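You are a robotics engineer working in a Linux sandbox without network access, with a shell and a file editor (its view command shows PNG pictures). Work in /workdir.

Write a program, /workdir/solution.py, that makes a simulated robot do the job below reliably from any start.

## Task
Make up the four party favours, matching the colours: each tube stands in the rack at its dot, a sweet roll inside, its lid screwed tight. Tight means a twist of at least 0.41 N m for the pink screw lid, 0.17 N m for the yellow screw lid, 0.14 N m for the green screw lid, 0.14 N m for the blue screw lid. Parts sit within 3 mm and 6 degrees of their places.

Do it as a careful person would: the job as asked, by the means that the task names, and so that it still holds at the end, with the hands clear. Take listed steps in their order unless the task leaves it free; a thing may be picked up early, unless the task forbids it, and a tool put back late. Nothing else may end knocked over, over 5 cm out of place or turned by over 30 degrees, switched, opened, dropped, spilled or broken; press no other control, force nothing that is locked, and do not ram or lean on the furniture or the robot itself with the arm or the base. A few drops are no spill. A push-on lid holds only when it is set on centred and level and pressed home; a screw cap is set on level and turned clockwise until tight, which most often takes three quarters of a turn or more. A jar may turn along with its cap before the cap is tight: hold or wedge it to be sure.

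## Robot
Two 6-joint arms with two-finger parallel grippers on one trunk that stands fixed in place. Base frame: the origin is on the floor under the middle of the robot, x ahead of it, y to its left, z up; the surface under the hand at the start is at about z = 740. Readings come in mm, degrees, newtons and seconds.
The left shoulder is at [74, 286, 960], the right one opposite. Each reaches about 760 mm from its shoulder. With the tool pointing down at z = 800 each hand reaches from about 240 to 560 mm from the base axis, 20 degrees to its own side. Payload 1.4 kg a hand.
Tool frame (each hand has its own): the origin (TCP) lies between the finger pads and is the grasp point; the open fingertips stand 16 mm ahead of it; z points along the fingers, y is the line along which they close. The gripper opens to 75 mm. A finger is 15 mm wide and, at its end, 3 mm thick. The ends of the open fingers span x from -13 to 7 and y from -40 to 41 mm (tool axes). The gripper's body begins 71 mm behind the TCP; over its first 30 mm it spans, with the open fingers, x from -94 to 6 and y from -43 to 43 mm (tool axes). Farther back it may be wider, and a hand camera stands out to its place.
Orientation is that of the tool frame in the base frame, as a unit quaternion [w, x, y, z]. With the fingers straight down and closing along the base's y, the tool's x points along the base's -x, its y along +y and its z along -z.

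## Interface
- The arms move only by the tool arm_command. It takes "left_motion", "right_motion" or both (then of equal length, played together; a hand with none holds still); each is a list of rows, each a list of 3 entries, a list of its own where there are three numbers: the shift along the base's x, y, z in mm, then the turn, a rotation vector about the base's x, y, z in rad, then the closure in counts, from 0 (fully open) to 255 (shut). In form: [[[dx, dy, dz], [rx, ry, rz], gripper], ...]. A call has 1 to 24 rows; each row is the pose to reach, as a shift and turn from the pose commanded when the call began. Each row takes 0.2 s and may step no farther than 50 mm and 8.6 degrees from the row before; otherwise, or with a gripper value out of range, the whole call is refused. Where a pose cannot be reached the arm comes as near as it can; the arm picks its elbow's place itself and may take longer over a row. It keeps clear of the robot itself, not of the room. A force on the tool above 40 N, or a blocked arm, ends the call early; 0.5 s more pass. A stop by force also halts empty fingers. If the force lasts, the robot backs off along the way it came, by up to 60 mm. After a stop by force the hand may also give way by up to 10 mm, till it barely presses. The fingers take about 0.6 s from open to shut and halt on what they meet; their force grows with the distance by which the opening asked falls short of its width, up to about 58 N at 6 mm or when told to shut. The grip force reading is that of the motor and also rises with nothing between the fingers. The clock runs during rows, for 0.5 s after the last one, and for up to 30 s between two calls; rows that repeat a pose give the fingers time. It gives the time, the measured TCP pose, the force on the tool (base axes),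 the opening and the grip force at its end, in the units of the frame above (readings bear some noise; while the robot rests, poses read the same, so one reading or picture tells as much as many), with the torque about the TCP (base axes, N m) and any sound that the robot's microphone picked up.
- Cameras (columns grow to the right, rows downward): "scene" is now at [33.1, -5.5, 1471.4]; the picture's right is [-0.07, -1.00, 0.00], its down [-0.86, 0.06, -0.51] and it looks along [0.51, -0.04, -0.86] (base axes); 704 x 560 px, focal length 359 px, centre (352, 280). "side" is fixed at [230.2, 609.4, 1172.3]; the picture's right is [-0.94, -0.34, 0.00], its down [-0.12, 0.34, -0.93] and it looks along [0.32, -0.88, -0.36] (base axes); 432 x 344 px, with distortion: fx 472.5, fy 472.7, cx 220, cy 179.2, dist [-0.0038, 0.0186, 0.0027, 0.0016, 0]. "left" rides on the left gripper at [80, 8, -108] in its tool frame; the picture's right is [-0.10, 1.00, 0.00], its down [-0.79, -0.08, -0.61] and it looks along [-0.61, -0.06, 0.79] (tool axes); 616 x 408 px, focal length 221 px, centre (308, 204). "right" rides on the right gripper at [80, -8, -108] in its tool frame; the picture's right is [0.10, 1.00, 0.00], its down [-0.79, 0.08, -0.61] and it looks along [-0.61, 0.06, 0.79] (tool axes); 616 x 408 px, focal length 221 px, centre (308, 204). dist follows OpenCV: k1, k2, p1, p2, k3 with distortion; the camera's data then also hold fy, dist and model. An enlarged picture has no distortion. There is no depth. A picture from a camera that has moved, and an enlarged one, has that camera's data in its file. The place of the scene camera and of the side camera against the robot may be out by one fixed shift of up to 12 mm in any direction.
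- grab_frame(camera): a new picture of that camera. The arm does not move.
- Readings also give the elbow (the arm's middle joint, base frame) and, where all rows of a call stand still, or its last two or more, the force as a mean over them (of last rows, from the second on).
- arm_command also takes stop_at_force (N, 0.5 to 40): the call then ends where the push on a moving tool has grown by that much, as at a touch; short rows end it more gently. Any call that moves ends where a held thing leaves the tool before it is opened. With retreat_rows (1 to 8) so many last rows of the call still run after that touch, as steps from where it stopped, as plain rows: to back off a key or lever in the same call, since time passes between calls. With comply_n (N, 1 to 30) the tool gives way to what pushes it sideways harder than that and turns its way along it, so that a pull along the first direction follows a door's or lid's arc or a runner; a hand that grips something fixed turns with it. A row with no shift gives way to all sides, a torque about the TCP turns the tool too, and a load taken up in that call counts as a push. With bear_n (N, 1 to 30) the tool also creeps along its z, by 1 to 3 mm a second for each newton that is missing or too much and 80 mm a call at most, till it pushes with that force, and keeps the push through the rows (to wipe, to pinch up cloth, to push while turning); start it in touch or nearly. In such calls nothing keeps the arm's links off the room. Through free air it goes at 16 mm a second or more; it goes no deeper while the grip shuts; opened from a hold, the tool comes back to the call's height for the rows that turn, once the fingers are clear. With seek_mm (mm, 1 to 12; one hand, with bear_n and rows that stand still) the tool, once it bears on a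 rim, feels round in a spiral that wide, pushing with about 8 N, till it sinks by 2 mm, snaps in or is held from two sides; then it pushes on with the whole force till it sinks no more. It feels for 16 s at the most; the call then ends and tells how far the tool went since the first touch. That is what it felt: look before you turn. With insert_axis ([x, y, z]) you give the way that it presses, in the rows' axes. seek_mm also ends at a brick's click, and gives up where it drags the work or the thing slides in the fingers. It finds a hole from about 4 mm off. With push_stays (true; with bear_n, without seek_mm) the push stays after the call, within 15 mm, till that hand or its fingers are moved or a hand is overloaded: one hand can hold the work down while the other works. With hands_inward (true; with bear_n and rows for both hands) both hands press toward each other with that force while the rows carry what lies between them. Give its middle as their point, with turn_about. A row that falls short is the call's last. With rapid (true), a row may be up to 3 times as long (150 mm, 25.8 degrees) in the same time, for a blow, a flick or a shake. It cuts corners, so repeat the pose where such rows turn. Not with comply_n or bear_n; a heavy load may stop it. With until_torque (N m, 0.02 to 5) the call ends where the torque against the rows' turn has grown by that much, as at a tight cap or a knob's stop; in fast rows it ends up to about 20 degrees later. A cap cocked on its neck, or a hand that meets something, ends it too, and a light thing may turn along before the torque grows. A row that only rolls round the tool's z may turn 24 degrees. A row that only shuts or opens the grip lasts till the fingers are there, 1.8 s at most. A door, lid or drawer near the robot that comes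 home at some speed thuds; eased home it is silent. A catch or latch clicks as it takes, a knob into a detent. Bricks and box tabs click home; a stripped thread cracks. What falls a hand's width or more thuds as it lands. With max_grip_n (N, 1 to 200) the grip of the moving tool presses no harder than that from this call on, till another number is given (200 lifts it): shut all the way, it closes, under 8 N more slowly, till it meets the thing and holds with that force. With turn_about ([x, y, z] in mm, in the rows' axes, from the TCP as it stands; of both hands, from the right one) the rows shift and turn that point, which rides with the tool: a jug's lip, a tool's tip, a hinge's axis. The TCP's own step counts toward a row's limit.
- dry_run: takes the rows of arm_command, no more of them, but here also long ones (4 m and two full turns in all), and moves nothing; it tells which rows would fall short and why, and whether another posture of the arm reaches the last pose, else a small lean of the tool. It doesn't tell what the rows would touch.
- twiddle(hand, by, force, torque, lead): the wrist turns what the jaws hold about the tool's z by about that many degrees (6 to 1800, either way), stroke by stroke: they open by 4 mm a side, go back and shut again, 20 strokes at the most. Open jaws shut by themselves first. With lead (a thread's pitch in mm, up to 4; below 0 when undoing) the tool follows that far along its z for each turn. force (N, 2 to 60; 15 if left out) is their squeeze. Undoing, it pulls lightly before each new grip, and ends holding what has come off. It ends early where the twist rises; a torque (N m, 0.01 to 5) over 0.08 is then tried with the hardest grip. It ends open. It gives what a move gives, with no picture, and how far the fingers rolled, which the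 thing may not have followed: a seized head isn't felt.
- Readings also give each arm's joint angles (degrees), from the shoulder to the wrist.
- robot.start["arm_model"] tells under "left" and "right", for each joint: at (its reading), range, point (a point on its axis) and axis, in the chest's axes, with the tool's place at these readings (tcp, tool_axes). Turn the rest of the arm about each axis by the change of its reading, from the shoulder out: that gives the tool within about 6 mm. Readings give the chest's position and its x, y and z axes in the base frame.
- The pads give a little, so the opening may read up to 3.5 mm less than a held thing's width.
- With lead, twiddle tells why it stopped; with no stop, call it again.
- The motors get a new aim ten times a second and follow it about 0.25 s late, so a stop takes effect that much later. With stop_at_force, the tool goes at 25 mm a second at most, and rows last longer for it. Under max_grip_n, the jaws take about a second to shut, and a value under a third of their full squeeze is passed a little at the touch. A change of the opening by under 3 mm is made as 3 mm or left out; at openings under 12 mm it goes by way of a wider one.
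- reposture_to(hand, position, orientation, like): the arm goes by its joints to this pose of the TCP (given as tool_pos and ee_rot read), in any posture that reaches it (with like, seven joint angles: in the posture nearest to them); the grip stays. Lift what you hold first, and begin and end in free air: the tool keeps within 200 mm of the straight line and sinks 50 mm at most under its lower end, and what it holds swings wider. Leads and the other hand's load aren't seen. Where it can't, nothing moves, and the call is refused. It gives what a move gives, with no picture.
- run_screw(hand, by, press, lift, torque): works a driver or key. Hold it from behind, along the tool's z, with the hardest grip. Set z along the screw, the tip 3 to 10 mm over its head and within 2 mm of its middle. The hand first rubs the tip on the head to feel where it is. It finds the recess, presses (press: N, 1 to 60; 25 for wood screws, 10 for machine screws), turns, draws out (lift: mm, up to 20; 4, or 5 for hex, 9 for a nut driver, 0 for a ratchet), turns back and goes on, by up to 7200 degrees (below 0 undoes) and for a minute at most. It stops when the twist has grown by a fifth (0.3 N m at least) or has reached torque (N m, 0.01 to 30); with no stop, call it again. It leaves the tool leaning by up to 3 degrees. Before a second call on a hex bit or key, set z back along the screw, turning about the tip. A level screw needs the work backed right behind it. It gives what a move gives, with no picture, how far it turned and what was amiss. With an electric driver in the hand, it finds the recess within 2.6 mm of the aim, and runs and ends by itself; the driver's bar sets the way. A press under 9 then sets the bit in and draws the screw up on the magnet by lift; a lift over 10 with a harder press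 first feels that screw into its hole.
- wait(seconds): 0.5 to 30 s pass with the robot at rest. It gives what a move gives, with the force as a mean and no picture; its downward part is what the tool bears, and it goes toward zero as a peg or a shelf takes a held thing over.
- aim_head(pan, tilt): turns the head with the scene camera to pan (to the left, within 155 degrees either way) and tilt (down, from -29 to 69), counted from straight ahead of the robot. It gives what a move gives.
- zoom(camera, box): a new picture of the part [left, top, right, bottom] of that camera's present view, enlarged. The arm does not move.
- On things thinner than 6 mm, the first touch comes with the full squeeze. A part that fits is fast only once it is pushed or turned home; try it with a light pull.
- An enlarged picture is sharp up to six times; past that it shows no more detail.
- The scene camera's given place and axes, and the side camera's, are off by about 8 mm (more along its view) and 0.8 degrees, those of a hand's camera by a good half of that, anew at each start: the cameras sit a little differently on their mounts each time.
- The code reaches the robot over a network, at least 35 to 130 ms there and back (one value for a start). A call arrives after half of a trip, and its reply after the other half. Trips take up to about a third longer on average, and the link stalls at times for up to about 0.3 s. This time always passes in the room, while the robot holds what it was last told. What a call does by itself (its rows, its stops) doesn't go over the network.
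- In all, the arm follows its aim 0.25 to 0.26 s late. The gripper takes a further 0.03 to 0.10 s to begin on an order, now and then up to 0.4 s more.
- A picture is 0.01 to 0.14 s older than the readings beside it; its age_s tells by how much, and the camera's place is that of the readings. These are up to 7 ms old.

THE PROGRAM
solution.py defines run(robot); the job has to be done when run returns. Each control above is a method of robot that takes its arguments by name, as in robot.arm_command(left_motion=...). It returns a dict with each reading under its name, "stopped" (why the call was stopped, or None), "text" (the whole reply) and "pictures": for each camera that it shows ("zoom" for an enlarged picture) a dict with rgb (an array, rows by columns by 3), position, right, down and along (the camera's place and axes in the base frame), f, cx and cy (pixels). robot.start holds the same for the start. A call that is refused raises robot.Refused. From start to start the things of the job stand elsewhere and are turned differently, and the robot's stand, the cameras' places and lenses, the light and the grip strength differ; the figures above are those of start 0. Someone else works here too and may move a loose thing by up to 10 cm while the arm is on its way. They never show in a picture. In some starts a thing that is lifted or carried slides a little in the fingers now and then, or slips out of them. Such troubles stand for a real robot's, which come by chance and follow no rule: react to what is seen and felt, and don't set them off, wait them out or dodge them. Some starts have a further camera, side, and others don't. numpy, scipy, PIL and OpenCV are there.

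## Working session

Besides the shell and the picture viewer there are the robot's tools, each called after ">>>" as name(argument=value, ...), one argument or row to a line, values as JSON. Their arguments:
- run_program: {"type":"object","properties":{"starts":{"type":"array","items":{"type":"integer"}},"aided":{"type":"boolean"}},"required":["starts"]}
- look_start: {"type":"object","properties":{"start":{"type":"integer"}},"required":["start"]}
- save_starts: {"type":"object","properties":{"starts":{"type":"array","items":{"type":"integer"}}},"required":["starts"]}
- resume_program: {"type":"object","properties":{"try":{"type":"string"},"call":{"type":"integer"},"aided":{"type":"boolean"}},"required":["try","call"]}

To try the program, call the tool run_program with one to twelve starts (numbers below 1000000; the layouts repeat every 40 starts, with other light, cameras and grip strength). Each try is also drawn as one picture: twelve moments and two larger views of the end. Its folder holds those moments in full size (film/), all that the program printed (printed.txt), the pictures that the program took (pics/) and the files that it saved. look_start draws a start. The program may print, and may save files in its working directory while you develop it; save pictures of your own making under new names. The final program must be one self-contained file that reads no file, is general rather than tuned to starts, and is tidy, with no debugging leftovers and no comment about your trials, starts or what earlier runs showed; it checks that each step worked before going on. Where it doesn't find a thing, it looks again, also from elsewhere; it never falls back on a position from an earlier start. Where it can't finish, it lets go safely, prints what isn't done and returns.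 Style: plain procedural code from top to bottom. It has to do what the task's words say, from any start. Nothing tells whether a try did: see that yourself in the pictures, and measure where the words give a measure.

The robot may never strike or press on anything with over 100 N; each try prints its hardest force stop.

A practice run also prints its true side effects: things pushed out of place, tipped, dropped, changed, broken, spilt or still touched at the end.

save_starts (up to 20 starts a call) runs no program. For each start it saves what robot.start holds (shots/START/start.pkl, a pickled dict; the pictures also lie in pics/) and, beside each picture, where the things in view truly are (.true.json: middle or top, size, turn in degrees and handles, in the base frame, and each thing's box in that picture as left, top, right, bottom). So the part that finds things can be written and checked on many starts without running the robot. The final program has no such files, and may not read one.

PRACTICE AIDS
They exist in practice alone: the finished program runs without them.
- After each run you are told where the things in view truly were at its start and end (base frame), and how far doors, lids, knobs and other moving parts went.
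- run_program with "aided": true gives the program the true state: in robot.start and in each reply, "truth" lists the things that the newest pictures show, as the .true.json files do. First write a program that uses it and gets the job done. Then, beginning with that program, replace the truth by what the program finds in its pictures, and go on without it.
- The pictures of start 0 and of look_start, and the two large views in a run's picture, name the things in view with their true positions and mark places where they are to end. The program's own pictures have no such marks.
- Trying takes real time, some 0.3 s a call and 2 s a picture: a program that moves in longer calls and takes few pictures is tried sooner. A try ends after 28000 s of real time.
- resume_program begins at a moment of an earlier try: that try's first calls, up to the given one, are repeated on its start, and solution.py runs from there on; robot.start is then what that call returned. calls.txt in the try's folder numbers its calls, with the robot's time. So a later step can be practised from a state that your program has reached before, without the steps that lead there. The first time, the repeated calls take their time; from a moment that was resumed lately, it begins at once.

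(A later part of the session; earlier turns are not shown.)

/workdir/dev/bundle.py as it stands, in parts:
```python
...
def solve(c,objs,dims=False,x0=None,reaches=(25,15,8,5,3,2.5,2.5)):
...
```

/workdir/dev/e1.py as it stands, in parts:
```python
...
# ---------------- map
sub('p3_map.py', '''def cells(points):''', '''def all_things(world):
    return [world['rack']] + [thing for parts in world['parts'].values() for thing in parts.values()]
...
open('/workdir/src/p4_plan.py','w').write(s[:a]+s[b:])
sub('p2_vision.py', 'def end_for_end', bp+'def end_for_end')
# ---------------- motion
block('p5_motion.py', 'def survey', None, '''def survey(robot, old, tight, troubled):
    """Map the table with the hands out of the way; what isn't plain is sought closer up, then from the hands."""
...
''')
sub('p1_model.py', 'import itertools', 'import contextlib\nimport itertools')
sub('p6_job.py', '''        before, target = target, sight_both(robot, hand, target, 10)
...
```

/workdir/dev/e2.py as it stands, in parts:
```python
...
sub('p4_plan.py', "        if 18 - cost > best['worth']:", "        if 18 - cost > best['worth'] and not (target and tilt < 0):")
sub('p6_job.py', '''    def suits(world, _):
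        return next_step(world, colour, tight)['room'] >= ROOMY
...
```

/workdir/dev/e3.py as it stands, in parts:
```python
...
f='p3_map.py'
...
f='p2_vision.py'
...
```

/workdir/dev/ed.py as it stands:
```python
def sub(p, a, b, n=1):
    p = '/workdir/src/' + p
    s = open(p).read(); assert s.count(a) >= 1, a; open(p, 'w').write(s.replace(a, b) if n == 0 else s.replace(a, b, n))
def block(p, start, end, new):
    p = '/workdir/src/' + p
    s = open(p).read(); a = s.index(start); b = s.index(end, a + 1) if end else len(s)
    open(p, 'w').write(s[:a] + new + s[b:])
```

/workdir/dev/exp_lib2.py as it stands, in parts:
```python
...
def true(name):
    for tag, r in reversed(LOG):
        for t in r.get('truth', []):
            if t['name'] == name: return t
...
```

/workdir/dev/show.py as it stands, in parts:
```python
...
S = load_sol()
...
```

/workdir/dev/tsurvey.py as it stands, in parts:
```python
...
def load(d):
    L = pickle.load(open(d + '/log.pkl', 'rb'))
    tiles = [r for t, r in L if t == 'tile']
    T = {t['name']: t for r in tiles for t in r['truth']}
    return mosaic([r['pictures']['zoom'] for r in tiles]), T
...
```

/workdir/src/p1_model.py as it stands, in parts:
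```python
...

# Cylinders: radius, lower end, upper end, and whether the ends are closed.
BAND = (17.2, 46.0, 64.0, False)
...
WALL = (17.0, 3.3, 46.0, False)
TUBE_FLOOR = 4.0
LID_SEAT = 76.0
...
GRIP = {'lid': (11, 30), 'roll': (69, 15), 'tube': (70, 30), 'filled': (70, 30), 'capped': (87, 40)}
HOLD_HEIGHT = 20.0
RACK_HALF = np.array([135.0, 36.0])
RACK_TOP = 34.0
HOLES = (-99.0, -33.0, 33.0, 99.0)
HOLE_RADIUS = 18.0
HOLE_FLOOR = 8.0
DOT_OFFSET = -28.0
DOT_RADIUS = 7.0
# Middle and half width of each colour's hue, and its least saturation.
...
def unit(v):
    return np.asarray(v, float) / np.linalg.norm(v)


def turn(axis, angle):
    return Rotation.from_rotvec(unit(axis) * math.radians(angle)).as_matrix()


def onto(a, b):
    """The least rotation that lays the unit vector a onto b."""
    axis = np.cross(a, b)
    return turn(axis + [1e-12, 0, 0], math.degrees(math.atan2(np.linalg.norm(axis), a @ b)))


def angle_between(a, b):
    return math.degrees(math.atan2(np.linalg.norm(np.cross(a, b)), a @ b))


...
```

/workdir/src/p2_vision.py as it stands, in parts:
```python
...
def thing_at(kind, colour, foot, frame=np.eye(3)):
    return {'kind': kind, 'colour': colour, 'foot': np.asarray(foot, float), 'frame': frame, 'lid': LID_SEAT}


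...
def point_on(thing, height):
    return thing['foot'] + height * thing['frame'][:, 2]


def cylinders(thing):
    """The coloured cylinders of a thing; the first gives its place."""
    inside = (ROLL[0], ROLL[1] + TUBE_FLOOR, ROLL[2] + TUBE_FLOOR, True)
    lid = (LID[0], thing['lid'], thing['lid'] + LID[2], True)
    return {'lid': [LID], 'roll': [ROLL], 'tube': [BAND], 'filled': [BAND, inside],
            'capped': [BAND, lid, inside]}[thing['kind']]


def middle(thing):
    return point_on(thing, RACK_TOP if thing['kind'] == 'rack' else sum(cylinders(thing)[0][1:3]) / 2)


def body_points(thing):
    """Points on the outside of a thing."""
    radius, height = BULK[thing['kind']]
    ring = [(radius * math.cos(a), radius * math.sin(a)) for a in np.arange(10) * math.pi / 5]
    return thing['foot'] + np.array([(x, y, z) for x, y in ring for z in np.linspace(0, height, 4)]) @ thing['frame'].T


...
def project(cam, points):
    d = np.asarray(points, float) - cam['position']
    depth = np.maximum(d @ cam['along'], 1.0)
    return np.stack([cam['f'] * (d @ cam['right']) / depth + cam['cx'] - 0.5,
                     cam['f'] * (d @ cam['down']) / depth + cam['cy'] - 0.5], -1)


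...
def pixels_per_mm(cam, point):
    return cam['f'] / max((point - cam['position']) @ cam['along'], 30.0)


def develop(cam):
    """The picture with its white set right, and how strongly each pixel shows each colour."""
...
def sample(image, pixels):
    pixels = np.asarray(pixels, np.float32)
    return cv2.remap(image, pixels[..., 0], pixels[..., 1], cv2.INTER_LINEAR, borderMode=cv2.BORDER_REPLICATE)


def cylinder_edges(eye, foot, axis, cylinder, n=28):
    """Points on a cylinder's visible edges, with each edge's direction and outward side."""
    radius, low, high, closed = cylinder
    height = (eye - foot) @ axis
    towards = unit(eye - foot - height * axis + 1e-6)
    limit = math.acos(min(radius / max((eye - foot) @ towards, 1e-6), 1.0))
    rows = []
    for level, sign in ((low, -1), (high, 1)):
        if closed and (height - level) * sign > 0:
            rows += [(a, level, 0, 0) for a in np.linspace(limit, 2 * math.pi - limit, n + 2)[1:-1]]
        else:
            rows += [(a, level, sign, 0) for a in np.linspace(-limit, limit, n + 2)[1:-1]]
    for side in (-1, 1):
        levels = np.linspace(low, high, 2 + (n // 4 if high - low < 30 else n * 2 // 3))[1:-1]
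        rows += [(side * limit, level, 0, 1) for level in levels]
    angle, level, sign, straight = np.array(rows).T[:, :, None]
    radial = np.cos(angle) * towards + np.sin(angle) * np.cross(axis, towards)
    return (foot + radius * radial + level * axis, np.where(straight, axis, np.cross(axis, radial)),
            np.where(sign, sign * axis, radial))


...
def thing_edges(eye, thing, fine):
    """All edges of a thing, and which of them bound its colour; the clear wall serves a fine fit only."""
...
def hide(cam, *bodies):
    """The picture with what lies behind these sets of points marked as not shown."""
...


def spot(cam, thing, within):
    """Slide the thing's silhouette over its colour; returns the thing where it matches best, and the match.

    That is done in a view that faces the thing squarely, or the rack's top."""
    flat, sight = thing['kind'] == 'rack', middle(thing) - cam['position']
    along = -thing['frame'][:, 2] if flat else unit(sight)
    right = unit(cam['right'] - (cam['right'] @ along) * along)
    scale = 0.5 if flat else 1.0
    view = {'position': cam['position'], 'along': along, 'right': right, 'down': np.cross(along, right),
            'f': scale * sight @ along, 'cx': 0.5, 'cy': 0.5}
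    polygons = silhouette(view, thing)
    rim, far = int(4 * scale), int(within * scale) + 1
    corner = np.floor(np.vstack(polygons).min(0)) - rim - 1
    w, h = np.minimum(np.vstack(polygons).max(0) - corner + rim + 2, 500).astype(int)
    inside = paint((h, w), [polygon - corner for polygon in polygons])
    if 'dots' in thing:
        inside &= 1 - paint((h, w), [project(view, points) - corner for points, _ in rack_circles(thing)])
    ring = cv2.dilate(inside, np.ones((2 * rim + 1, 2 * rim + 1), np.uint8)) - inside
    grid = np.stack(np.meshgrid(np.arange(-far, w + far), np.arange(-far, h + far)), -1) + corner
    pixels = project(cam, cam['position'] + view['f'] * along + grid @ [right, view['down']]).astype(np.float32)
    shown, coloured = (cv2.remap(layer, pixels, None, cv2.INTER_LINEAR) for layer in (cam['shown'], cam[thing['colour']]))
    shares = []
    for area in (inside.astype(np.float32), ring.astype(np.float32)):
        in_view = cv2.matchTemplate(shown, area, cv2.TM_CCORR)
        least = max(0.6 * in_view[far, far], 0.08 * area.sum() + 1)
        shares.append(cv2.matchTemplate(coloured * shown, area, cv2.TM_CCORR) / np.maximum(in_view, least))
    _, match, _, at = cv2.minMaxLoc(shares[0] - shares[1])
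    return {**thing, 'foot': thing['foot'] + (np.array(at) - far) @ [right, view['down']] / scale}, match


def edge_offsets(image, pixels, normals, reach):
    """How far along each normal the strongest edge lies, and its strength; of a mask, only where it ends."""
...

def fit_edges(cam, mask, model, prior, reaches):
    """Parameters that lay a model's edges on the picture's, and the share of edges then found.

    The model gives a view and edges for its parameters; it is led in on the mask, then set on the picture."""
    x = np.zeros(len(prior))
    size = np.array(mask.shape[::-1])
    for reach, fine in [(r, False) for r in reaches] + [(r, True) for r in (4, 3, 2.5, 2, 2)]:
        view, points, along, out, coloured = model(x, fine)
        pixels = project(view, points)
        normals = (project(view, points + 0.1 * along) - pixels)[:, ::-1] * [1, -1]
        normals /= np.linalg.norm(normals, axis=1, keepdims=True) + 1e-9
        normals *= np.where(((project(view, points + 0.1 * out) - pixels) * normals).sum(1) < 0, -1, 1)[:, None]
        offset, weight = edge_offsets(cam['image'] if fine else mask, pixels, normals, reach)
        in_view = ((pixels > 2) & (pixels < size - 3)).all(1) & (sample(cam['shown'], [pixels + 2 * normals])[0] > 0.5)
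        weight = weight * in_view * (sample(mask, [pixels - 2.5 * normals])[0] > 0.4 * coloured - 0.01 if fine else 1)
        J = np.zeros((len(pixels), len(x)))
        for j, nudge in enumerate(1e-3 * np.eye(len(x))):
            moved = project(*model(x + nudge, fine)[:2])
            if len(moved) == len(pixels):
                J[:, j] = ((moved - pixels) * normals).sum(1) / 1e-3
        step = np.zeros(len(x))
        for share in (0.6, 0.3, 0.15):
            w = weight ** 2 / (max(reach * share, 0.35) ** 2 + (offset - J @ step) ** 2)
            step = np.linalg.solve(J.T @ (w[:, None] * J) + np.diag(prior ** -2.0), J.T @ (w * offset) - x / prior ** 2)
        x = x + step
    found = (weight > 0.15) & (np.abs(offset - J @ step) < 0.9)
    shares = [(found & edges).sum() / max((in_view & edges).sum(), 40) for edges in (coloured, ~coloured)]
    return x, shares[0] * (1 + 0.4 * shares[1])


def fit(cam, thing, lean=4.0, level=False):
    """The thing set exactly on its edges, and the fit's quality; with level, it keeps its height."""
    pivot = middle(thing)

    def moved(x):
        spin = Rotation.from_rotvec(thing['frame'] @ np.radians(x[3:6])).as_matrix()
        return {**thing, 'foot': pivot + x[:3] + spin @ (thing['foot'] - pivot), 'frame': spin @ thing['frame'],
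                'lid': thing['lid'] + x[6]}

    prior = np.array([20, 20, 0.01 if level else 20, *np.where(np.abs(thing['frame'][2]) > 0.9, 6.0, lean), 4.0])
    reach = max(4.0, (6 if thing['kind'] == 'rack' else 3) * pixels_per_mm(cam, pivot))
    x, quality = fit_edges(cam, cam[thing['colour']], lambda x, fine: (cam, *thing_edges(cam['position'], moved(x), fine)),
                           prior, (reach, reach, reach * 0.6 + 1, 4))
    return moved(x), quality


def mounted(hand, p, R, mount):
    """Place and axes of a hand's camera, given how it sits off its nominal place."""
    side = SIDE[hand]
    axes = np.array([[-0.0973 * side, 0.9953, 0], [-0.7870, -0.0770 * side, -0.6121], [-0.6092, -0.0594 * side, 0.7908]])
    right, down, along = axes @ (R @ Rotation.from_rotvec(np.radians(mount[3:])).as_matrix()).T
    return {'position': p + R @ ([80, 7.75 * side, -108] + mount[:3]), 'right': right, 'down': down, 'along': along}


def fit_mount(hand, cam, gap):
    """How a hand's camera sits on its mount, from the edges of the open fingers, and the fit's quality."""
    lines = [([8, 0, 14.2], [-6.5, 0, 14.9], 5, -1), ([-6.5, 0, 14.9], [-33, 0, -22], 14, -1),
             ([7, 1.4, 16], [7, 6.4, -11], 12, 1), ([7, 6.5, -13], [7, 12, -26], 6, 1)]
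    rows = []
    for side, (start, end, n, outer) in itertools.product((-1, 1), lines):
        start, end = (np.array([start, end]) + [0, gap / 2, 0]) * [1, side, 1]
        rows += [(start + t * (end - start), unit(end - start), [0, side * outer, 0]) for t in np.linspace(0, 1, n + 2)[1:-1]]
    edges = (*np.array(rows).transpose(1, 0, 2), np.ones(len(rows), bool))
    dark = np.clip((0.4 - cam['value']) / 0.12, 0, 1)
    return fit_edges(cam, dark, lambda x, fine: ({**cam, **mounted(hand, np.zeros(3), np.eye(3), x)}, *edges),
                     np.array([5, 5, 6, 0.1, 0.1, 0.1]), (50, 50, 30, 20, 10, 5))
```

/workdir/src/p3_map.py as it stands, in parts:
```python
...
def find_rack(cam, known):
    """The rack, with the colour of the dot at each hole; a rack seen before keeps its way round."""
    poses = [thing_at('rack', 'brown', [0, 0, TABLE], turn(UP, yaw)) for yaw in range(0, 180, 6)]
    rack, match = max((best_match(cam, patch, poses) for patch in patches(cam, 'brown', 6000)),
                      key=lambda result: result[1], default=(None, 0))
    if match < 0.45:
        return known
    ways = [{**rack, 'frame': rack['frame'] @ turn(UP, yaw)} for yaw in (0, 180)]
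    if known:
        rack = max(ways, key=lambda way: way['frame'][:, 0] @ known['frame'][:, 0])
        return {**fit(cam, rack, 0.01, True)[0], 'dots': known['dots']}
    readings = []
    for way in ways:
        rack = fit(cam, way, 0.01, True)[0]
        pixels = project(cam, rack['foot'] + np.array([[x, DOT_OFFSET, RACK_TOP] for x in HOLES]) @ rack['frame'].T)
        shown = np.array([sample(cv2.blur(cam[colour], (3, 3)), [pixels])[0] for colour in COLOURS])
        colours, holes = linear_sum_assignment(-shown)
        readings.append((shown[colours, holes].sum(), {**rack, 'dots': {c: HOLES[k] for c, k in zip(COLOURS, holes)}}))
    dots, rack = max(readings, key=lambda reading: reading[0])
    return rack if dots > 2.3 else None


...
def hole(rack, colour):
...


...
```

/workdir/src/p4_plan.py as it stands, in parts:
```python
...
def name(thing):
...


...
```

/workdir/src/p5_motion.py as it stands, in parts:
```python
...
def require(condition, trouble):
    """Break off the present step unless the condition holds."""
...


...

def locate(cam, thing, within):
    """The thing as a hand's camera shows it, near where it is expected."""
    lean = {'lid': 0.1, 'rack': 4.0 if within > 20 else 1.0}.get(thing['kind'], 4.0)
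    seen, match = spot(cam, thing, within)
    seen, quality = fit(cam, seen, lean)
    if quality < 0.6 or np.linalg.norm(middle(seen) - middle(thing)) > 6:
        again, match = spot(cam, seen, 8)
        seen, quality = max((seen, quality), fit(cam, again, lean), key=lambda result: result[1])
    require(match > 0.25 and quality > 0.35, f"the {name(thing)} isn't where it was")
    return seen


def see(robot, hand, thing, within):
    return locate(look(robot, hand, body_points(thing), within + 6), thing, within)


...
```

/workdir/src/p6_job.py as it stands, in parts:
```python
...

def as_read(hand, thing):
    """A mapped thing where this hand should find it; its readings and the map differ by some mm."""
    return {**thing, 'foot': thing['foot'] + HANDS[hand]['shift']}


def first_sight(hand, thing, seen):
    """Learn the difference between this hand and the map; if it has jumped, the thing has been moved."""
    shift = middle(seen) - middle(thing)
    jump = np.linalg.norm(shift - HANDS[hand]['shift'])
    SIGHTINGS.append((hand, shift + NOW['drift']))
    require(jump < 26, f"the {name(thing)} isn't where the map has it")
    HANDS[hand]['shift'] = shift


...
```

```bash
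cd /workdir/dev; python3 - <<'E'
from ed import *
sub('p2_vision.py','''def spot(cam, thing, within):
    """Slide the thing's silhouette over its colour; returns the thing where it matches best, and the match.
''','''def spots(cam, thing, within):
    """Slide the thing's silhouette over its colour; yields the thing where it matches, with the match, best first.
''')
sub('p2_vision.py','''    _, match, _, at = cv2.minMaxLoc(shares[0] - shares[1])
    return {**thing, 'foot': thing['foot'] + (np.array(at) - far) @ [right, view['down']] / scale}, match
''','''    matches = shares[0] - shares[1]
    while True:
        _, match, _, at = cv2.minMaxLoc(matches)
        yield {**thing, 'foot': thing['foot'] + (np.array(at) - far) @ [right, view['down']] / scale}, match
        cv2.circle(matches, at, 7, -1, -1)


def spot(cam, thing, within):
    return next(spots(cam, thing, within))
''')
sub('p2_vision.py','def fit_edges(cam, mask, model, prior, reaches):','def fit_edges(cam, mask, model, x, prior, reaches):')
sub('p2_vision.py','    x = np.zeros(len(prior))\n','')
sub('p2_vision.py',"np.array([5, 5, 6, 0.1, 0.1, 0.1])","np.zeros(6), np.array([5, 5, 6, 0.1, 0.1, 0.1])")
block('p2_vision.py','def fit(cam, thing','def mounted','''def fit(cam, thing, doubts=(60, 0.05, 0.05), start=np.zeros(3)):
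    """The thing set exactly on its edges, and the fit's quality.

    The doubts tell how far it may be off to the side, in height and in lean; the fit starts from a shift."""
    pivot = middle(thing)

    def moved(x):
        spin = Rotation.from_rotvec(thing['frame'] @ np.radians(x[3:6])).as_matrix()
        return {**thing, 'foot': pivot + x[:3] + spin @ (thing['foot'] - pivot), 'frame': spin @ thing['frame'],
                'lid': thing['lid'] + x[6]}

    aside, height, lean = doubts
    scale = pixels_per_mm(cam, pivot)
    prior = np.array([aside, aside, height, *np.where(np.abs(thing['frame'][2]) > 0.9, 20, lean), 12]) / max(4, 2 * scale)
    reach = max(4.0, (6 if thing['kind'] == 'rack' else 3) * scale)
    x, quality = fit_edges(cam, cam[thing['colour']], lambda x, fine: (cam, *thing_edges(cam['position'], moved(x), fine)),
                           np.append(start, np.zeros(4)), prior, (reach, reach, reach * 0.6 + 1, 4))
    return moved(x), quality


''')
sub('p3_map.py',', 0.01, True)',')',0)
block('p5_motion.py','def locate(','def see(','''def locate(cam, thing, within, lean):
    """The thing as a hand's camera shows it, within so many mm and degrees of where it is expected."""
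    best, height = (thing, 0.0), 2 + within / 6
    template = {**thing, 'kind': 'tube'} if thing['kind'] == 'filled' else thing
    for place, match in itertools.islice(spots(cam, template, within), 4):
        if match < 0.2 or best[1] > 0.8:
            break
        seen, quality = fit(cam, thing, (within, height, lean), place['foot'] - thing['foot'])
        if quality > best[1] and abs(middle(seen) - middle(thing))[2] < 3 * height:
            best = seen, quality
    locate.q = best[1]
    require(best[1] > 0.4, f"the {name(thing)} isn't where it was")
    return best[0]


''')
block('p6_job.py','def as_read','def first_sight','')
E
cat > bench.py <<'E'
import pickle,sys,numpy as np,cv2,collections
from show import S
from multiprocessing import Pool
np.set_printoptions(precision=1,suppress=True,linewidth=200)
B=pickle.load(open('/workdir/dev/bench.pkl','rb'))
H0={'lid':9,'roll':38,'rack':17}
NAMES={'screw lid':'lid','sweet roll':'roll','banded tube':'tube'}
def camera(e):
    cam={**e['cam']}; rgb=cv2.imread(e['file'])[:,:,::-1].copy()
    k=min(1,4.5/max(S.pixels_per_mm(cam,S.middle(d['seen'])) for d in e['things'].values()))
    if k<0.9:
        rgb=cv2.resize(rgb,None,fx=k,fy=k,interpolation=cv2.INTER_AREA); cam.update(f=cam['f']*k,cx=cam['cx']*k,cy=cam['cy']*k)
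    return S.develop({**cam,'rgb':rgb})
def expected(d):
    t=d['true']; s=d['seen']; k=s['kind']; F=s['frame']
    if t['tilt']==0 or d['q']<0.6: F=S.onto(F[:,2],S.UP)@F
    return {**s,'frame':F,'foot':np.array(t['centre'])-H0.get(k,45)*F[:,2]}
def is_load(e,d): return np.linalg.norm(S.point_on(d['seen'],S.GRIP.get(d['seen']['kind'],(999,))[0])-e['p']-8*e['R'][:,2])<13 and d['true']['centre'][2]>{'lid':752,'roll':781}.get(d['seen']['kind'],788)
def others(e,colour,kinds):
    out=[]
    for n,t in e['truth'].items():
        c,_,k=n.partition(' ')
        if k in NAMES and t['tilt']<10 and not (c==colour and (NAMES[k] in kinds or 'capped' in kinds or 'filled' in kinds)): out.append(S.thing_at(NAMES[k],c,np.array(t['centre'])-H0.get(NAMES[k],45)*S.UP))
    return out
def one(i):
    e=B[i]; rng=np.random.default_rng(i); cam=camera(e); out={}
    ds=sorted(e['things'].values(),key=lambda d:not is_load(e,d)); colour=ds[0]['seen']['colour']
    for d in ds:
        k=d['seen']['kind']; load=is_load(e,d)
        if d['true']['tilt']>15: continue
        tr=expected(d); wide=not load and S.pixels_per_mm(cam,S.middle(tr))<2.4; s=4 if wide else 1.5
        ex={**tr,'foot':tr['foot']+rng.normal(0,1,3)*[s,s,1.5]}; c=cam
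        if not load:
            eye=cam['position']; c=S.hide(cam,*[S.body_points(o) for o in others(e,colour,e['things']) if (k=='rack' or np.linalg.norm(S.middle(o)-eye)<np.linalg.norm(S.middle(tr)-eye)) and (S.middle(o)-eye)@cam['along']>50])
        try: seen=S.locate(c,ex,40 if wide else 12,4 if load else 1)
        except RuntimeError: seen=None
        if load and seen: cam=S.hide(cam,S.body_points(seen))
        out[k]=dict(load=load,seen=seen,q=S.locate.q,oldq=d['q'],err=None if seen is None else S.point_on(seen,H0.get(k,45))-d['true']['centre'],true=d['true'],tr=tr)
    return i,out
def report(res):
    g=collections.defaultdict(list)
    for i,out in res:
        for k,o in out.items(): g[k,o['load']].append((i,o))
    for key,L in sorted(g.items()):
        bad=[(B[i]['run'],B[i]['call'],'%.2f'%o['q'],None if o['seen'] is None else int(np.linalg.norm(o['err']))) for i,o in L if o['seen'] is None or np.linalg.norm(o['err'])>(25 if B[i]['run']=='41' else 8)]
        print(key,len(L),'q pct',np.percentile([o['q'] for _,o in L],[2,10,50])*100,'old',np.percentile([o['oldq'] for _,o in L],[2,10,50])*100,'bad',len(bad),*['%s#%d:%s:%s'%b for b in bad[:9]])
    for load,target in(('lid','filled'),('roll','tube'),('capped','rack')):
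        E=[]
        for i,out in res:
            if load in out and target in out and out[load]['seen'] and out[target]['seen'] and out[load]['load']:
                a,b=out[load],out[target]; e=B[i]
                if b['true']['tilt'] or a['true']['tilt']>3 or (load=='capped' and a['true']['centre'][2]<820): continue
                A,T=a['seen'],b['seen']; U=S.onto(T['frame'][:,2],S.UP); tl=S.angle_between(e['R'][:,2],-S.UP)
                if target=='rack':
                    h=S.hole(T,A['colour']); x=T['dots'][A['colour']]; y=np.radians(b['true']['yaw']); ax=np.array([np.cos(y),np.sin(y),0]); ax*=np.sign(ax@T['frame'][:,0])
                    d=U@(S.point_on(A,45)-h)-(np.array(a['true']['centre'])-(np.array(b['true']['centre'])+x*ax-9*S.UP))
                else: d=U@(S.point_on(A,H0[load])-S.point_on(T,45))-(np.array(a['true']['centre'])-b['true']['centre'])
                v=S.unit((A['foot']-e['cam']['position'])*[1,1,0]); w=np.cross(S.UP,v); rel=U@A['frame'][:,2]
                E.append([d@v,d@w,d[2],np.degrees(rel@v),np.degrees(rel@w),tl,int(e['run']),e['call']])
        E=np.array(E)
        for lo,hi in((0,15),(15,35),(35,90)):
            F=E[(E[:,5]>=lo)&(E[:,5]<hi)]
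            if len(F): print(load,lo,hi,len(F),'mean',np.round(np.mean(F[:,:5],0),2).tolist(),'sd',np.round(F[:,:5].std(0),2).tolist(),'worst',F[np.abs(F[:,0]).argmax()][[0,6,7]])
def run(ids):
    with Pool(2) as p: return p.map(one,ids,8)
if __name__=='__main__':
    res=run(range(0,len(B),int(sys.argv[1]))); pickle.dump(res,open('res.pkl','wb')); report(res)
E
export OMP_NUM_THREADS=1 OPENBLAS_NUM_THREADS=1; time python3 bench.py 1
```

```text
('capped', np.False_) 238 q pct [64.4 71.9 97.4] old [65.9 73.3 98.9] bad 2 43#132:0.38:None 44#79:0.00:None
('capped', True) 481 q pct [ 72.7  84.5 100.2] old [ 76.8  85.8 100.6] bad 1 41#258:0.31:None
('filled', np.False_) 285 q pct [ 80.2  91.2 102.7] old [ 42.6  96.1 103.8] bad 0
('lid', np.False_) 72 q pct [27.7 48.2 76.4] old [41.4 55.7 77.1] bad 4 40#46:0.29:None 40#277:0.33:None 44#69:0.27:None 47#50:0.17:None
('lid', True) 237 q pct [30.  45.7 71.4] old [39.2 51.4 67.1] bad 16 40#61:0.30:None 40#781:0.39:None 41#73:0.26:None 41#78:0.30:None 41#402:0.36:None 41#404:0.40:None 42#327:0.39:None 42#763:0.26:None 42#769:0.34:None
('rack', np.False_) 385 q pct [19.8 55.  74.6] old [39.4 43.8 68.5] bad 19 40#439:0.28:None 40#448:0.03:None 40#456:0.00:None 40#458:0.12:None 40#472:0.12:None 40#480:0.00:None 40#482:0.00:None 40#484:0.38:None 40#486:0.38:None
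('roll', np.False_) 74 q pct [27.7 33.7 82.1] old [46.7 52.5 85.9] bad 12 40#201:0.46:10 41#621:0.27:None 45#618:0.30:None 45#621:0.34:None 45#624:0.28:None 45#627:0.30:None 45#630:0.34:None 45#633:0.32:None 45#636:0.34:None
('roll', True) 139 q pct [40.2 49.6 65.2] old [43.2 54.1 67.4] bad 2 43#551:0.38:None 45#638:0.37:None
('tube', np.False_) 217 q pct [ 69.8  86.8 103.2] old [ 80.   90.3 105.1] bad 3 40#210:0.00:None 41#304:0.93:30 41#613:0.89:26
('tube', True) 22 q pct [ 99.9 102.4 112.6] old [ 99.9 100.3 113.1] bad 0
lid 0 15 71 mean [-0.12, -0.05, 0.13, 0.31, 0.01] sd [0.81, 0.39, 1.07, 0.67, 0.75] worst [ -2.3  46.  315. ]
lid 15 35 78 mean [-0.25, -0.03, 0.5, 0.17, 0.04] sd [0.89, 0.36, 0.75, 0.59, 0.29] worst [ -2.6  40.  289. ]
lid 35 90 5 mean [0.2, -0.16, 0.55, 0.58, -0.03] sd [0.66, 0.24, 0.31, 0.76, 0.14] worst [  1.  46. 552.]
roll 0 15 44 mean [-0.5, 0.05, 1.02, 0.04, 0.12] sd [1.06, 0.41, 1.34, 1.18, 0.61] worst [ 3.9 43.  29. ]
roll 15 35 31 mean [-1.54, 0.01, 1.11, 0.11, 0.16] sd [1.83, 0.37, 1.68, 0.77, 0.58] worst [-10.7  41.  613. ]
roll 35 90 4 mean [-1.55, -0.13, 0.64, -0.98, -0.01] sd [0.19, 0.24, 0.27, 0.99, 0.05] worst [ -1.8  41.  648. ]
capped 15 35 58 mean [-1.5, -0.26, 1.2, 0.48, 0.07] sd [1.13, 0.59, 0.96, 0.51, 0.77] worst [ -4.6  43.  918. ]
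capped 35 90 208 mean [-0.96, -0.14, 0.73, 0.3, 0.07] sd [4.48, 1.26, 0.86, 0.75, 0.74] worst [ 61.7  45.  957. ]
real	2m0.660s
user	3m48.887s
sys	0m7.135s
```

```bash
cd /workdir/dev; cat > resid.py <<'E'
from bench import *
res=pickle.load(open('res.pkl','rb'))
def resid(cam,t):
    P,A,O,C=S.thing_edges(cam['position'],t,True); u=S.project(cam,P); n=S.project(cam,P+.1*A)-u; n=n[:,::-1]*[1,-1]; n/=np.linalg.norm(n,axis=1,keepdims=True)
    n*=np.where(((S.project(cam,P+.1*O)-u)*n).sum(1)<0,-1,1)[:,None]
    off,w=S.edge_offsets(cam['image'],u,n,3); k=S.pixels_per_mm(cam,S.middle(t)); return np.where(w>0.15,off/k,np.nan)
kind,load=sys.argv[1],sys.argv[2]=='1'
np.set_printoptions(precision=2,suppress=True,linewidth=250)
for lo,hi in((0,15),(15,45),(45,80)):
    L=[(i,o[kind]) for i,o in res if kind in o and o[kind]['load']==load and o[kind]['seen'] and lo<=S.angle_between(B[i]['R'][:,2],-S.UP)<hi]; L=L[::max(1,len(L)//40)]
    if not L: continue
    R=[resid(camera(B[i]),o['seen']) for i,o in L]; n=collections.Counter(map(len,R)).most_common(1)[0][0]; R=np.array([r for r in R if len(r)==n])
    m=np.nanmedian(R,0); s=np.nanmedian(abs(R-m),0)*1.48
    print(kind,lo,len(R)); cuts=[0,28,56,63,70]+([98,126,133,140] if kind=='capped' else []) if kind!='roll' else [0,28,56,74]
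    for a,b in zip(cuts,cuts[1:]+[n]):
        if b>a: st=3 if b-a>20 else 2; print('  ',a,(m[a:b:st]*100).round(),'sd',np.nanmean(s[a:b]).round(2),'found',np.isfinite(R[:,a:b]).mean().round(2))
E
python3 resid.py lid 1 2>/dev/null; python3 resid.py filled 0 2>/dev/null; python3 - <<'E'
from bench import *
res=pickle.load(open('res.pkl','rb')); np.set_printoptions(precision=2)
for key in (('lid',True),('filled',False),('capped',True),('rack',False),('roll',True),('tube',False)):
    s=''
    for run in range(40,48):
        v=[o[key[0]]['err']@S.unit(S.middle(o[key[0]]['seen'])-B[i]['cam']['position']) for i,o in res if B[i]['run']==str(run) and key[0] in o and o[key[0]]['load']==key[1] and o[key[0]]['seen']]
        s+=' %5.1f'%np.median(v) if v else '     -'
    print('%-8s'%key[0],s)
E
python3 show.py 021_start42 2 1.2 327p 763p
```

```text
lid 0 59
   0 [ 9. -0. -2. -3. -4. -5. -2. -0.  1. 13.] sd 0.12 found 0.95
   28 [-24.  -1.  -4.  -1.   1.   2.   0.  -0.  -2. -30.] sd 0.09 found 0.92
   56 [36. 37. 37. 19.] sd 0.28 found 0.72
   63 [32. 38. 26.  9.] sd 0.25 found 0.82
lid 15 52
   0 [11. -1. -3. -2.  0.  0. -3. -1.  0. 14.] sd 0.08 found 0.99
   28 [-38.  -7.  -2.   1.   1.   1.  -0.  -3.  -2. -25.] sd 0.12 found 0.91
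   56 [44. 46. 23. -7.] sd 0.27 found 0.92
   63 [47. 37. 14.  9.] sd 0.32 found 0.92
filled 0 44
   0 [ 1. -5.  0. -1. -2. -0. -1.  1. -3.  8.] sd 0.08 found 0.99
   28 [-11.  -7.  -4.   2.   2.   1.   0.  -6.  -4. -22.] sd 0.12 found 0.99
   56 [ 8. -7. -6.  6.] sd 0.21 found 0.93
   63 [-22. -12.  10.  14.] sd 0.25 found 0.98
   70 [  3.   4.  10.   8.  10.   3.   8.   8.   3.  -0.  -3.  -1.  -3. -58. -26.  14.  -2.  -0.  -3. -17. -16.  19.] sd 0.13 found 0.81
filled 15 52
   0 [ 3. -2. -1. -3. -2. -2. -2. -3. -2.  1.] sd 0.06 found 1.0
   28 [-20.  -3.  -5.   3.   3.   4.   1.  -9.  -4. -22.] sd 0.09 found 0.95
   56 [ 9. -1.  6.  9.] sd 0.12 found 0.99
   63 [ 3. -3.  9. 14.] sd 0.11 found 0.99
   70 [  4.   9.  14.  21.  16.  20.  10.  12.   6.  -1.  -1.   1.  -3. -65. -36.  11.  -2.  -2.  -2.  -0. -44.  10.] sd 0.16 found 0.77
lid        -0.5  -0.5  -0.2   0.3  -0.9  -0.0  -0.1   0.1
filled      0.1   0.1   0.3  -0.0  -0.0  -0.2  -0.3   0.2
capped      0.1   0.7  -0.4  -0.2     -  -0.6   0.2  -0.8
rack        0.8   1.0   1.9   1.4     -   1.1   1.3   1.7
roll        0.1  -1.0  -1.1  -1.7  -1.6  -1.2  -1.3  -2.5
tube       -0.2  -0.2  -0.3  -0.1  -0.3   0.2  -0.3  -0.5
```

View /workdir/dev/m.png

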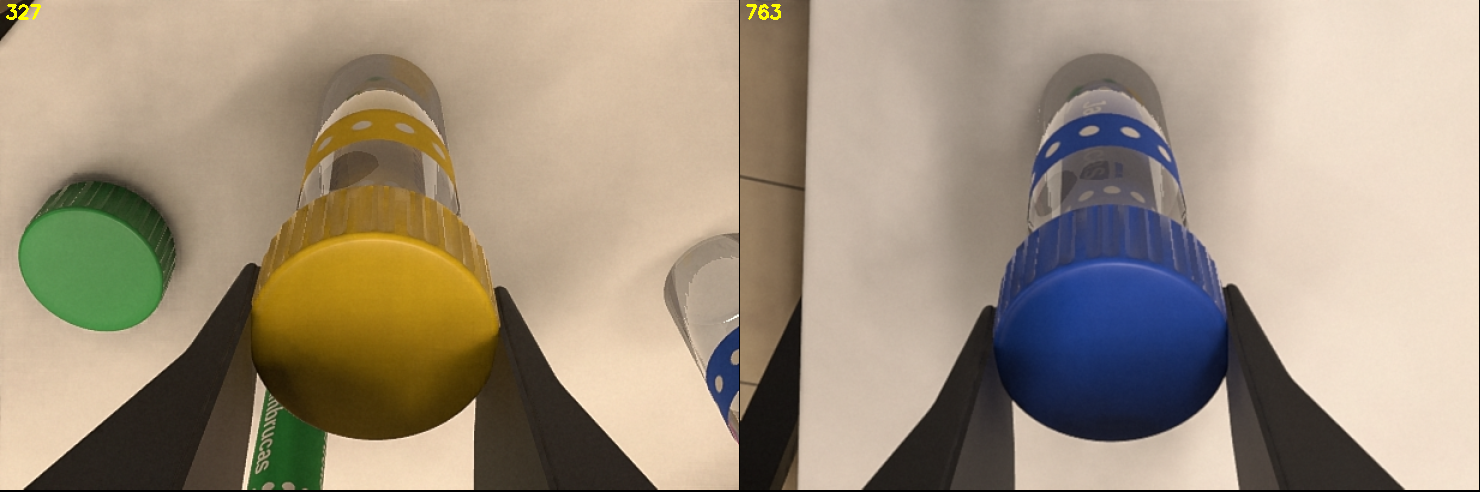

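```bash
cd /workdir/dev; python3 - <<'E'
from ed import *
sub('p2_vision.py','''    radius, low, high, closed = cylinder
''','''    radius, low, high, face = cylinder
''')
block('p2_vision.py','    rows = []\n    for level, sign in ((low','    radial = np.cos(angle)','''    rows = []
    for level, sign in ((low, -1), (high, 1)):
        if face and (height - level) * sign > 0:
            rows += [(a, face, level, 0, 0) for a in np.linspace(limit, 2 * math.pi - limit, n + 2)[1:-1]]
        else:
            rows += [(a, radius, level, sign, 0) for a in np.linspace(-limit, limit, n + 2)[1:-1]]
    for side in (-1, 1):
        levels = np.linspace(low, high, 2 + (n // 4 if high - low < 30 else n * 2 // 3))[1:-1]
        rows += [(side * limit, radius, level, 0, 1) for level in levels]
    angle, radius, level, sign, straight = np.array(rows).T[:, :, None]
''')
sub('p2_vision.py',"ROLL[2] + TUBE_FLOOR, True)","ROLL[2] + TUBE_FLOOR, ROLL[3])")
sub('p2_vision.py',"thing['lid'] + LID[2], True)","thing['lid'] + LID[2], LID[3])")
block('p1_model.py','# Cylinders: radius','TUBE_FLOOR','''# Cylinders: radius, lower end, upper end, and the radius of a closed end's face.
BAND = (17.2, 46.0, 64.0, 0.0)
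LID = (20.5, 0.0, 17.8, 20.2)
ROLL = (10.5, 0.5, 75.0, 10.5)
WALL = (17.0, 3.3, 46.0, 0.0)
''')
E
cat > dims2.py <<'E'
from bench import *
from scipy.spatial.transform import Rotation
res=pickle.load(open('res.pkl','rb')); np.set_printoptions(precision=2,suppress=True)
kinds,names=sys.argv[1].split(','),sys.argv[2].split(',')
def get(n): return np.ravel(getattr(S,n.split(':')[0]))[int(n.split(':')[1])]
def put(n,v):
    a,i=n.split(':'); o=getattr(S,a)
    if np.isscalar(o): setattr(S,a,v)
    else: l=list(o); l[int(i)]=v; setattr(S,a,np.array(l) if isinstance(o,np.ndarray) else tuple(l))
L=[(i,o[k]) for i,o in res for k in kinds if k in o and o[k]['seen'] and np.linalg.norm(o[k]['err'])<6 and B[i]['run']!='41' and o[k]['q']>0.4]; L=L[::max(1,len(L)//110)]
cams=[camera(B[i]) for i,_ in L]
cams=[S.hide(c,*[S.body_points(o['seen']) for o in dict(res)[i].values() if o['load'] and o['seen'] and o is not d]) for c,(i,d) in zip(cams,L)]
def lin(cam,t,true):
    P,A,O,C=S.thing_edges(cam['position'],t,True); u=S.project(cam,P); n=S.project(cam,P+.1*A)-u; n=n[:,::-1]*[1,-1]; n/=np.linalg.norm(n,axis=1,keepdims=True)
    n*=np.where(((S.project(cam,P+.1*O)-u)*n).sum(1)<0,-1,1)[:,None]; k=S.pixels_per_mm(cam,S.middle(t))
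    off,w=S.edge_offsets(cam['image'],u,n,3); w=w*((u>2)&(u<np.array(cam['shown'].shape[::-1])-3)).all(1)*(S.sample(cam['shown'],[u+2*n])[0]>.5)*(S.sample(cam[t['colour']],[u-2.5*n])[0]>.4*C-.01)
    def d(t2):
        v=S.project(cam,S.thing_edges(cam['position'],t2,True)[0]); return ((v-u)*n).sum(1)/k if len(v)==len(u) else 0*off
    c=S.point_on(t,H0.get(t['kind'],45)); J=[d({**t,'foot':t['foot']+.01*e})/.01 for e in np.eye(3)]
    for e in np.eye(3): R=S.turn(e,.01); J.append(d({**t,'foot':c+R@(t['foot']-c),'frame':R@t['frame']})/.01)
    for nm in names: v=get(nm); put(nm,v+.01); J.append(d(t)/.01); put(nm,v)
    J=np.array(J).T; r=off/k; W=w**2/(.2**2+r**2)/8
    H=J.T@(W[:,None]*J); g=J.T@(W*r); H[:3,:3]+=np.eye(3)/1.2**2; g[:3]+=(true['centre']-c)/1.2**2; H[3:6,3:6]+=np.eye(3)/(1 if true['tilt'] else .5)**2
    if not true['tilt']: g[3:6]+=np.degrees(np.cross(t['frame'][:,2],S.UP))/.5**2
    K=H[6:,:6]@np.linalg.inv(H[:6,:6]); return H[6:,6:]-K@H[:6,6:],g[6:]-K@g[:6]
T=[o['seen'] for _,o in L]
for it in range(4):
    F=[S.fit(c,t,(12,4,4 if o['load'] else 1)) for c,t,(_,o) in zip(cams,T,L)]; T=[f[0] for f in F]
    dep=np.array([(S.point_on(t,H0.get(t['kind'],45))-o['true']['centre'])@S.unit(S.middle(t)-c['position']) for c,t,(_,o) in zip(cams,T,L)])
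    print(dict(zip(names,[round(float(get(n)),2) for n in names])),'depth %.2f sd %.2f'%(dep.mean(),dep.std()),'q',np.percentile([f[1] for f in F],[5,50]))
    Hs=[lin(c,t,o['true']) for c,t,(_,o) in zip(cams,T,L)]; step=np.linalg.solve(sum(h for h,_ in Hs)+np.eye(len(names))*4,sum(g for _,g in Hs))
    for n,s in zip(names,step): put(n,get(n)+1.4*s)
E
export OMP_NUM_THREADS=1 OPENBLAS_NUM_THREADS=1; (python3 dims2.py lid LID:0,LID:1,LID:2,LID:3; python3 dims2.py roll ROLL:0,ROLL:1,ROLL:2,ROLL:3) > a.txt & python3 dims2.py tube,filled BAND:0,BAND:1,BAND:2,WALL:0,WALL:1; python3 dims2.py rack RACK_HALF:0,RACK_HALF:1,HOLE_RADIUS:0,DOT_RADIUS:0,DOT_OFFSET:0; wait; cat a.txt
```

```text
Still running in the background as job /tmp/bash_jobs.1000/e1b98bbbd205 (pid 5132).bash:  5137 Killed                     python3 dims2.py tube,filled BAND:0,BAND:1,BAND:2,WALL:0,WALL:1
```

```bash
cat /tmp/bash_jobs.1000/e1b98bbbd205/stdout; cat /workdir/dev/a.txt; free -m; ps aux --sort=-rss | head -5 | cut -c1-160
```

```text
               total        used        free      shared  buff/cache   available
Mem:            3984        1920        2133          13         109        2064
Swap:              0           0           0
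USER       PID %CPU %MEM    VSZ   RSS TTY      STAT START   TIME COMMAND
root         1  0.4  0.3  65640 13636 ?        S<Ll 10:40   1:19 /process_api --firecracker-init --addr 0.0.0.0:2024 --max-ws-buffer-size 32768 --block-local-co
agent     5271  0.0  0.1   7112  4236 ?        R    15:34   0:00 ps aux --sort=-rss
```

```bash
kill -- -$(cat /tmp/bash_jobs.1000/e1b98bbbd205/pid); cd /workdir/dev; cat a.txt; python3 - <<'E'
s=open('dims2.py').read()
s=s.replace("cams=[camera(B[i]) for i,_ in L]","def slim(c,col): return {k:v for k,v in c.items() if k==col or k not in list(S.HUES)+['rgb','saturation','value']}\ncams=[slim(camera(B[i]),o['seen']['colour']) for i,o in L]").replace("len(L)//110","len(L)//70")
open('dims2.py','w').write(s)
E
export OMP_NUM_THREADS=1 OPENBLAS_NUM_THREADS=1; (timeout 200 python3 -u dims2.py lid LID:0,LID:1,LID:2,LID:3; timeout 200 python3 -u dims2.py roll ROLL:0,ROLL:1,ROLL:2,ROLL:3) > a.txt & timeout 200 python3 -u dims2.py tube,filled BAND:0,BAND:1,BAND:2,WALL:0,WALL:1; timeout 200 python3 -u dims2.py rack RACK_HALF:0,RACK_HALF:1,HOLE_RADIUS:0,DOT_RADIUS:0,DOT_OFFSET:0; wait; cat a.txt
```

```text
{'BAND:0': 17.2, 'BAND:1': 46.0, 'BAND:2': 64.0, 'WALL:0': 17.0, 'WALL:1': 3.3} depth -0.10 sd 0.65 q [0.89 1.05]
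{'BAND:0': 17.23, 'BAND:1': 46.51, 'BAND:2': 64.35, 'WALL:0': 16.96, 'WALL:1': 3.24} depth -0.14 sd 0.74 q [0.89 1.05]
{'BAND:0': 17.22, 'BAND:1': 46.5, 'BAND:2': 64.37, 'WALL:0': 16.95, 'WALL:1': 3.31} depth -0.17 sd 0.80 q [0.89 1.05]
{'BAND:0': 17.22, 'BAND:1': 46.52, 'BAND:2': 64.37, 'WALL:0': 16.95, 'WALL:1': 3.31} depth -0.19 sd 0.85 q [0.89 1.05]
{'RACK_HALF:0': 135.0, 'RACK_HALF:1': 36.0, 'HOLE_RADIUS:0': 18.0, 'DOT_RADIUS:0': 7.0, 'DOT_OFFSET:0': -28.0} depth 1.45 sd 1.29 q [0.4  0.64]
{'RACK_HALF:0': 134.53, 'RACK_HALF:1': 35.65, 'HOLE_RADIUS:0': 17.63, 'DOT_RADIUS:0': 6.6, 'DOT_OFFSET:0': -26.92} depth 0.12 sd 1.01 q [0.48 0.78]
{'RACK_HALF:0': 134.42, 'RACK_HALF:1': 35.72, 'HOLE_RADIUS:0': 17.66, 'DOT_RADIUS:0': 6.57, 'DOT_OFFSET:0': -26.8} depth -0.05 sd 0.90 q [0.5  0.79]
{'RACK_HALF:0': 134.39, 'RACK_HALF:1': 35.71, 'HOLE_RADIUS:0': 17.67, 'DOT_RADIUS:0': 6.57, 'DOT_OFFSET:0': -26.8} depth -0.11 sd 0.87 q [0.5  0.79]
{'LID:0': 20.5, 'LID:1': 0.0, 'LID:2': 17.8, 'LID:3': 20.2} depth 0.35 sd 0.92 q [0.47 0.73]
{'LID:0': 20.53, 'LID:1': 0.85, 'LID:2': 17.98, 'LID:3': 20.17} depth -0.26 sd 0.82 q [0.52 0.77]
{'LID:0': 20.64, 'LID:1': 0.9, 'LID:2': 17.93, 'LID:3': 20.21} depth -0.01 sd 0.80 q [0.53 0.81]
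{'LID:0': 20.65, 'LID:1': 0.97, 'LID:2': 17.92, 'LID:3': 20.21} depth -0.01 sd 0.84 q [0.57 0.8 ]
{'ROLL:0': 10.5, 'ROLL:1': 0.5, 'ROLL:2': 75.0, 'ROLL:3': 10.5} depth -1.30 sd 1.47 q [0.54 0.74]
{'ROLL:0': 10.64, 'ROLL:1': 0.72, 'ROLL:2': 75.75, 'ROLL:3': 10.26} depth -0.36 sd 1.39 q [0.55 0.76]
{'ROLL:0': 10.61, 'ROLL:1': 0.91, 'ROLL:2': 75.73, 'ROLL:3': 10.25} depth -0.38 sd 1.35 q [0.53 0.76]
{'ROLL:0': 10.61, 'ROLL:1': 0.97, 'ROLL:2': 75.71, 'ROLL:3': 10.26} depth -0.35 sd 1.34 q [0.52 0.76]
```

```bash
cd /workdir/dev; python3 - <<'E'
from ed import *
sub('p1_model.py',"LID = (20.5, 0.0, 17.8, 20.2)\nROLL = (10.5, 0.5, 75.0, 10.5)","LID = (20.65, 0.5, 17.5, 20.2)\nROLL = (10.6, 0.5, 75.3, 10.25)")
sub('p1_model.py',"np.array([135.0, 36.0])","np.array([134.4, 35.7])")
sub('p1_model.py',"HOLE_RADIUS = 18.0","HOLE_RADIUS = 17.7")
sub('p1_model.py',"DOT_OFFSET = -28.0\nDOT_RADIUS = 7.0","DOT_OFFSET = -26.8\nDOT_RADIUS = 6.6")
sub('p2_vision.py',"lid = (LID[0], thing['lid'], thing","lid = (LID[0], thing['lid'] + LID[1], thing")
E
export OMP_NUM_THREADS=1 OPENBLAS_NUM_THREADS=1;  timeout 300 python3 -u dims2.py rack RACK_HALF:0,RACK_HALF:1,HOLE_RADIUS:0,DOT_RADIUS:0,DOT_OFFSET:0,HOLES:0,HOLES:1,HOLES:2,HOLES:3 | tail -1; python3 show.py 021_start45 3 0.8 618p 638p 957p; cp m.png m1.png; python3 show.py 021_start40 3 0.8 448p 201p 210p; python3 -c "
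import cv2,numpy as np; cv2.imwrite('m.png',np.vstack([cv2.imread('m1.png'),cv2.imread('m.png')]))"
```

```text
{'RACK_HALF:0': 134.37, 'RACK_HALF:1': 35.71, 'HOLE_RADIUS:0': 17.67, 'DOT_RADIUS:0': 6.57, 'DOT_OFFSET:0': -26.8, 'HOLES:0': -98.98, 'HOLES:1': -32.99, 'HOLES:2': 32.99, 'HOLES:3': 98.99} depth -0.12 sd 0.86 q [0.5  0.79]
```

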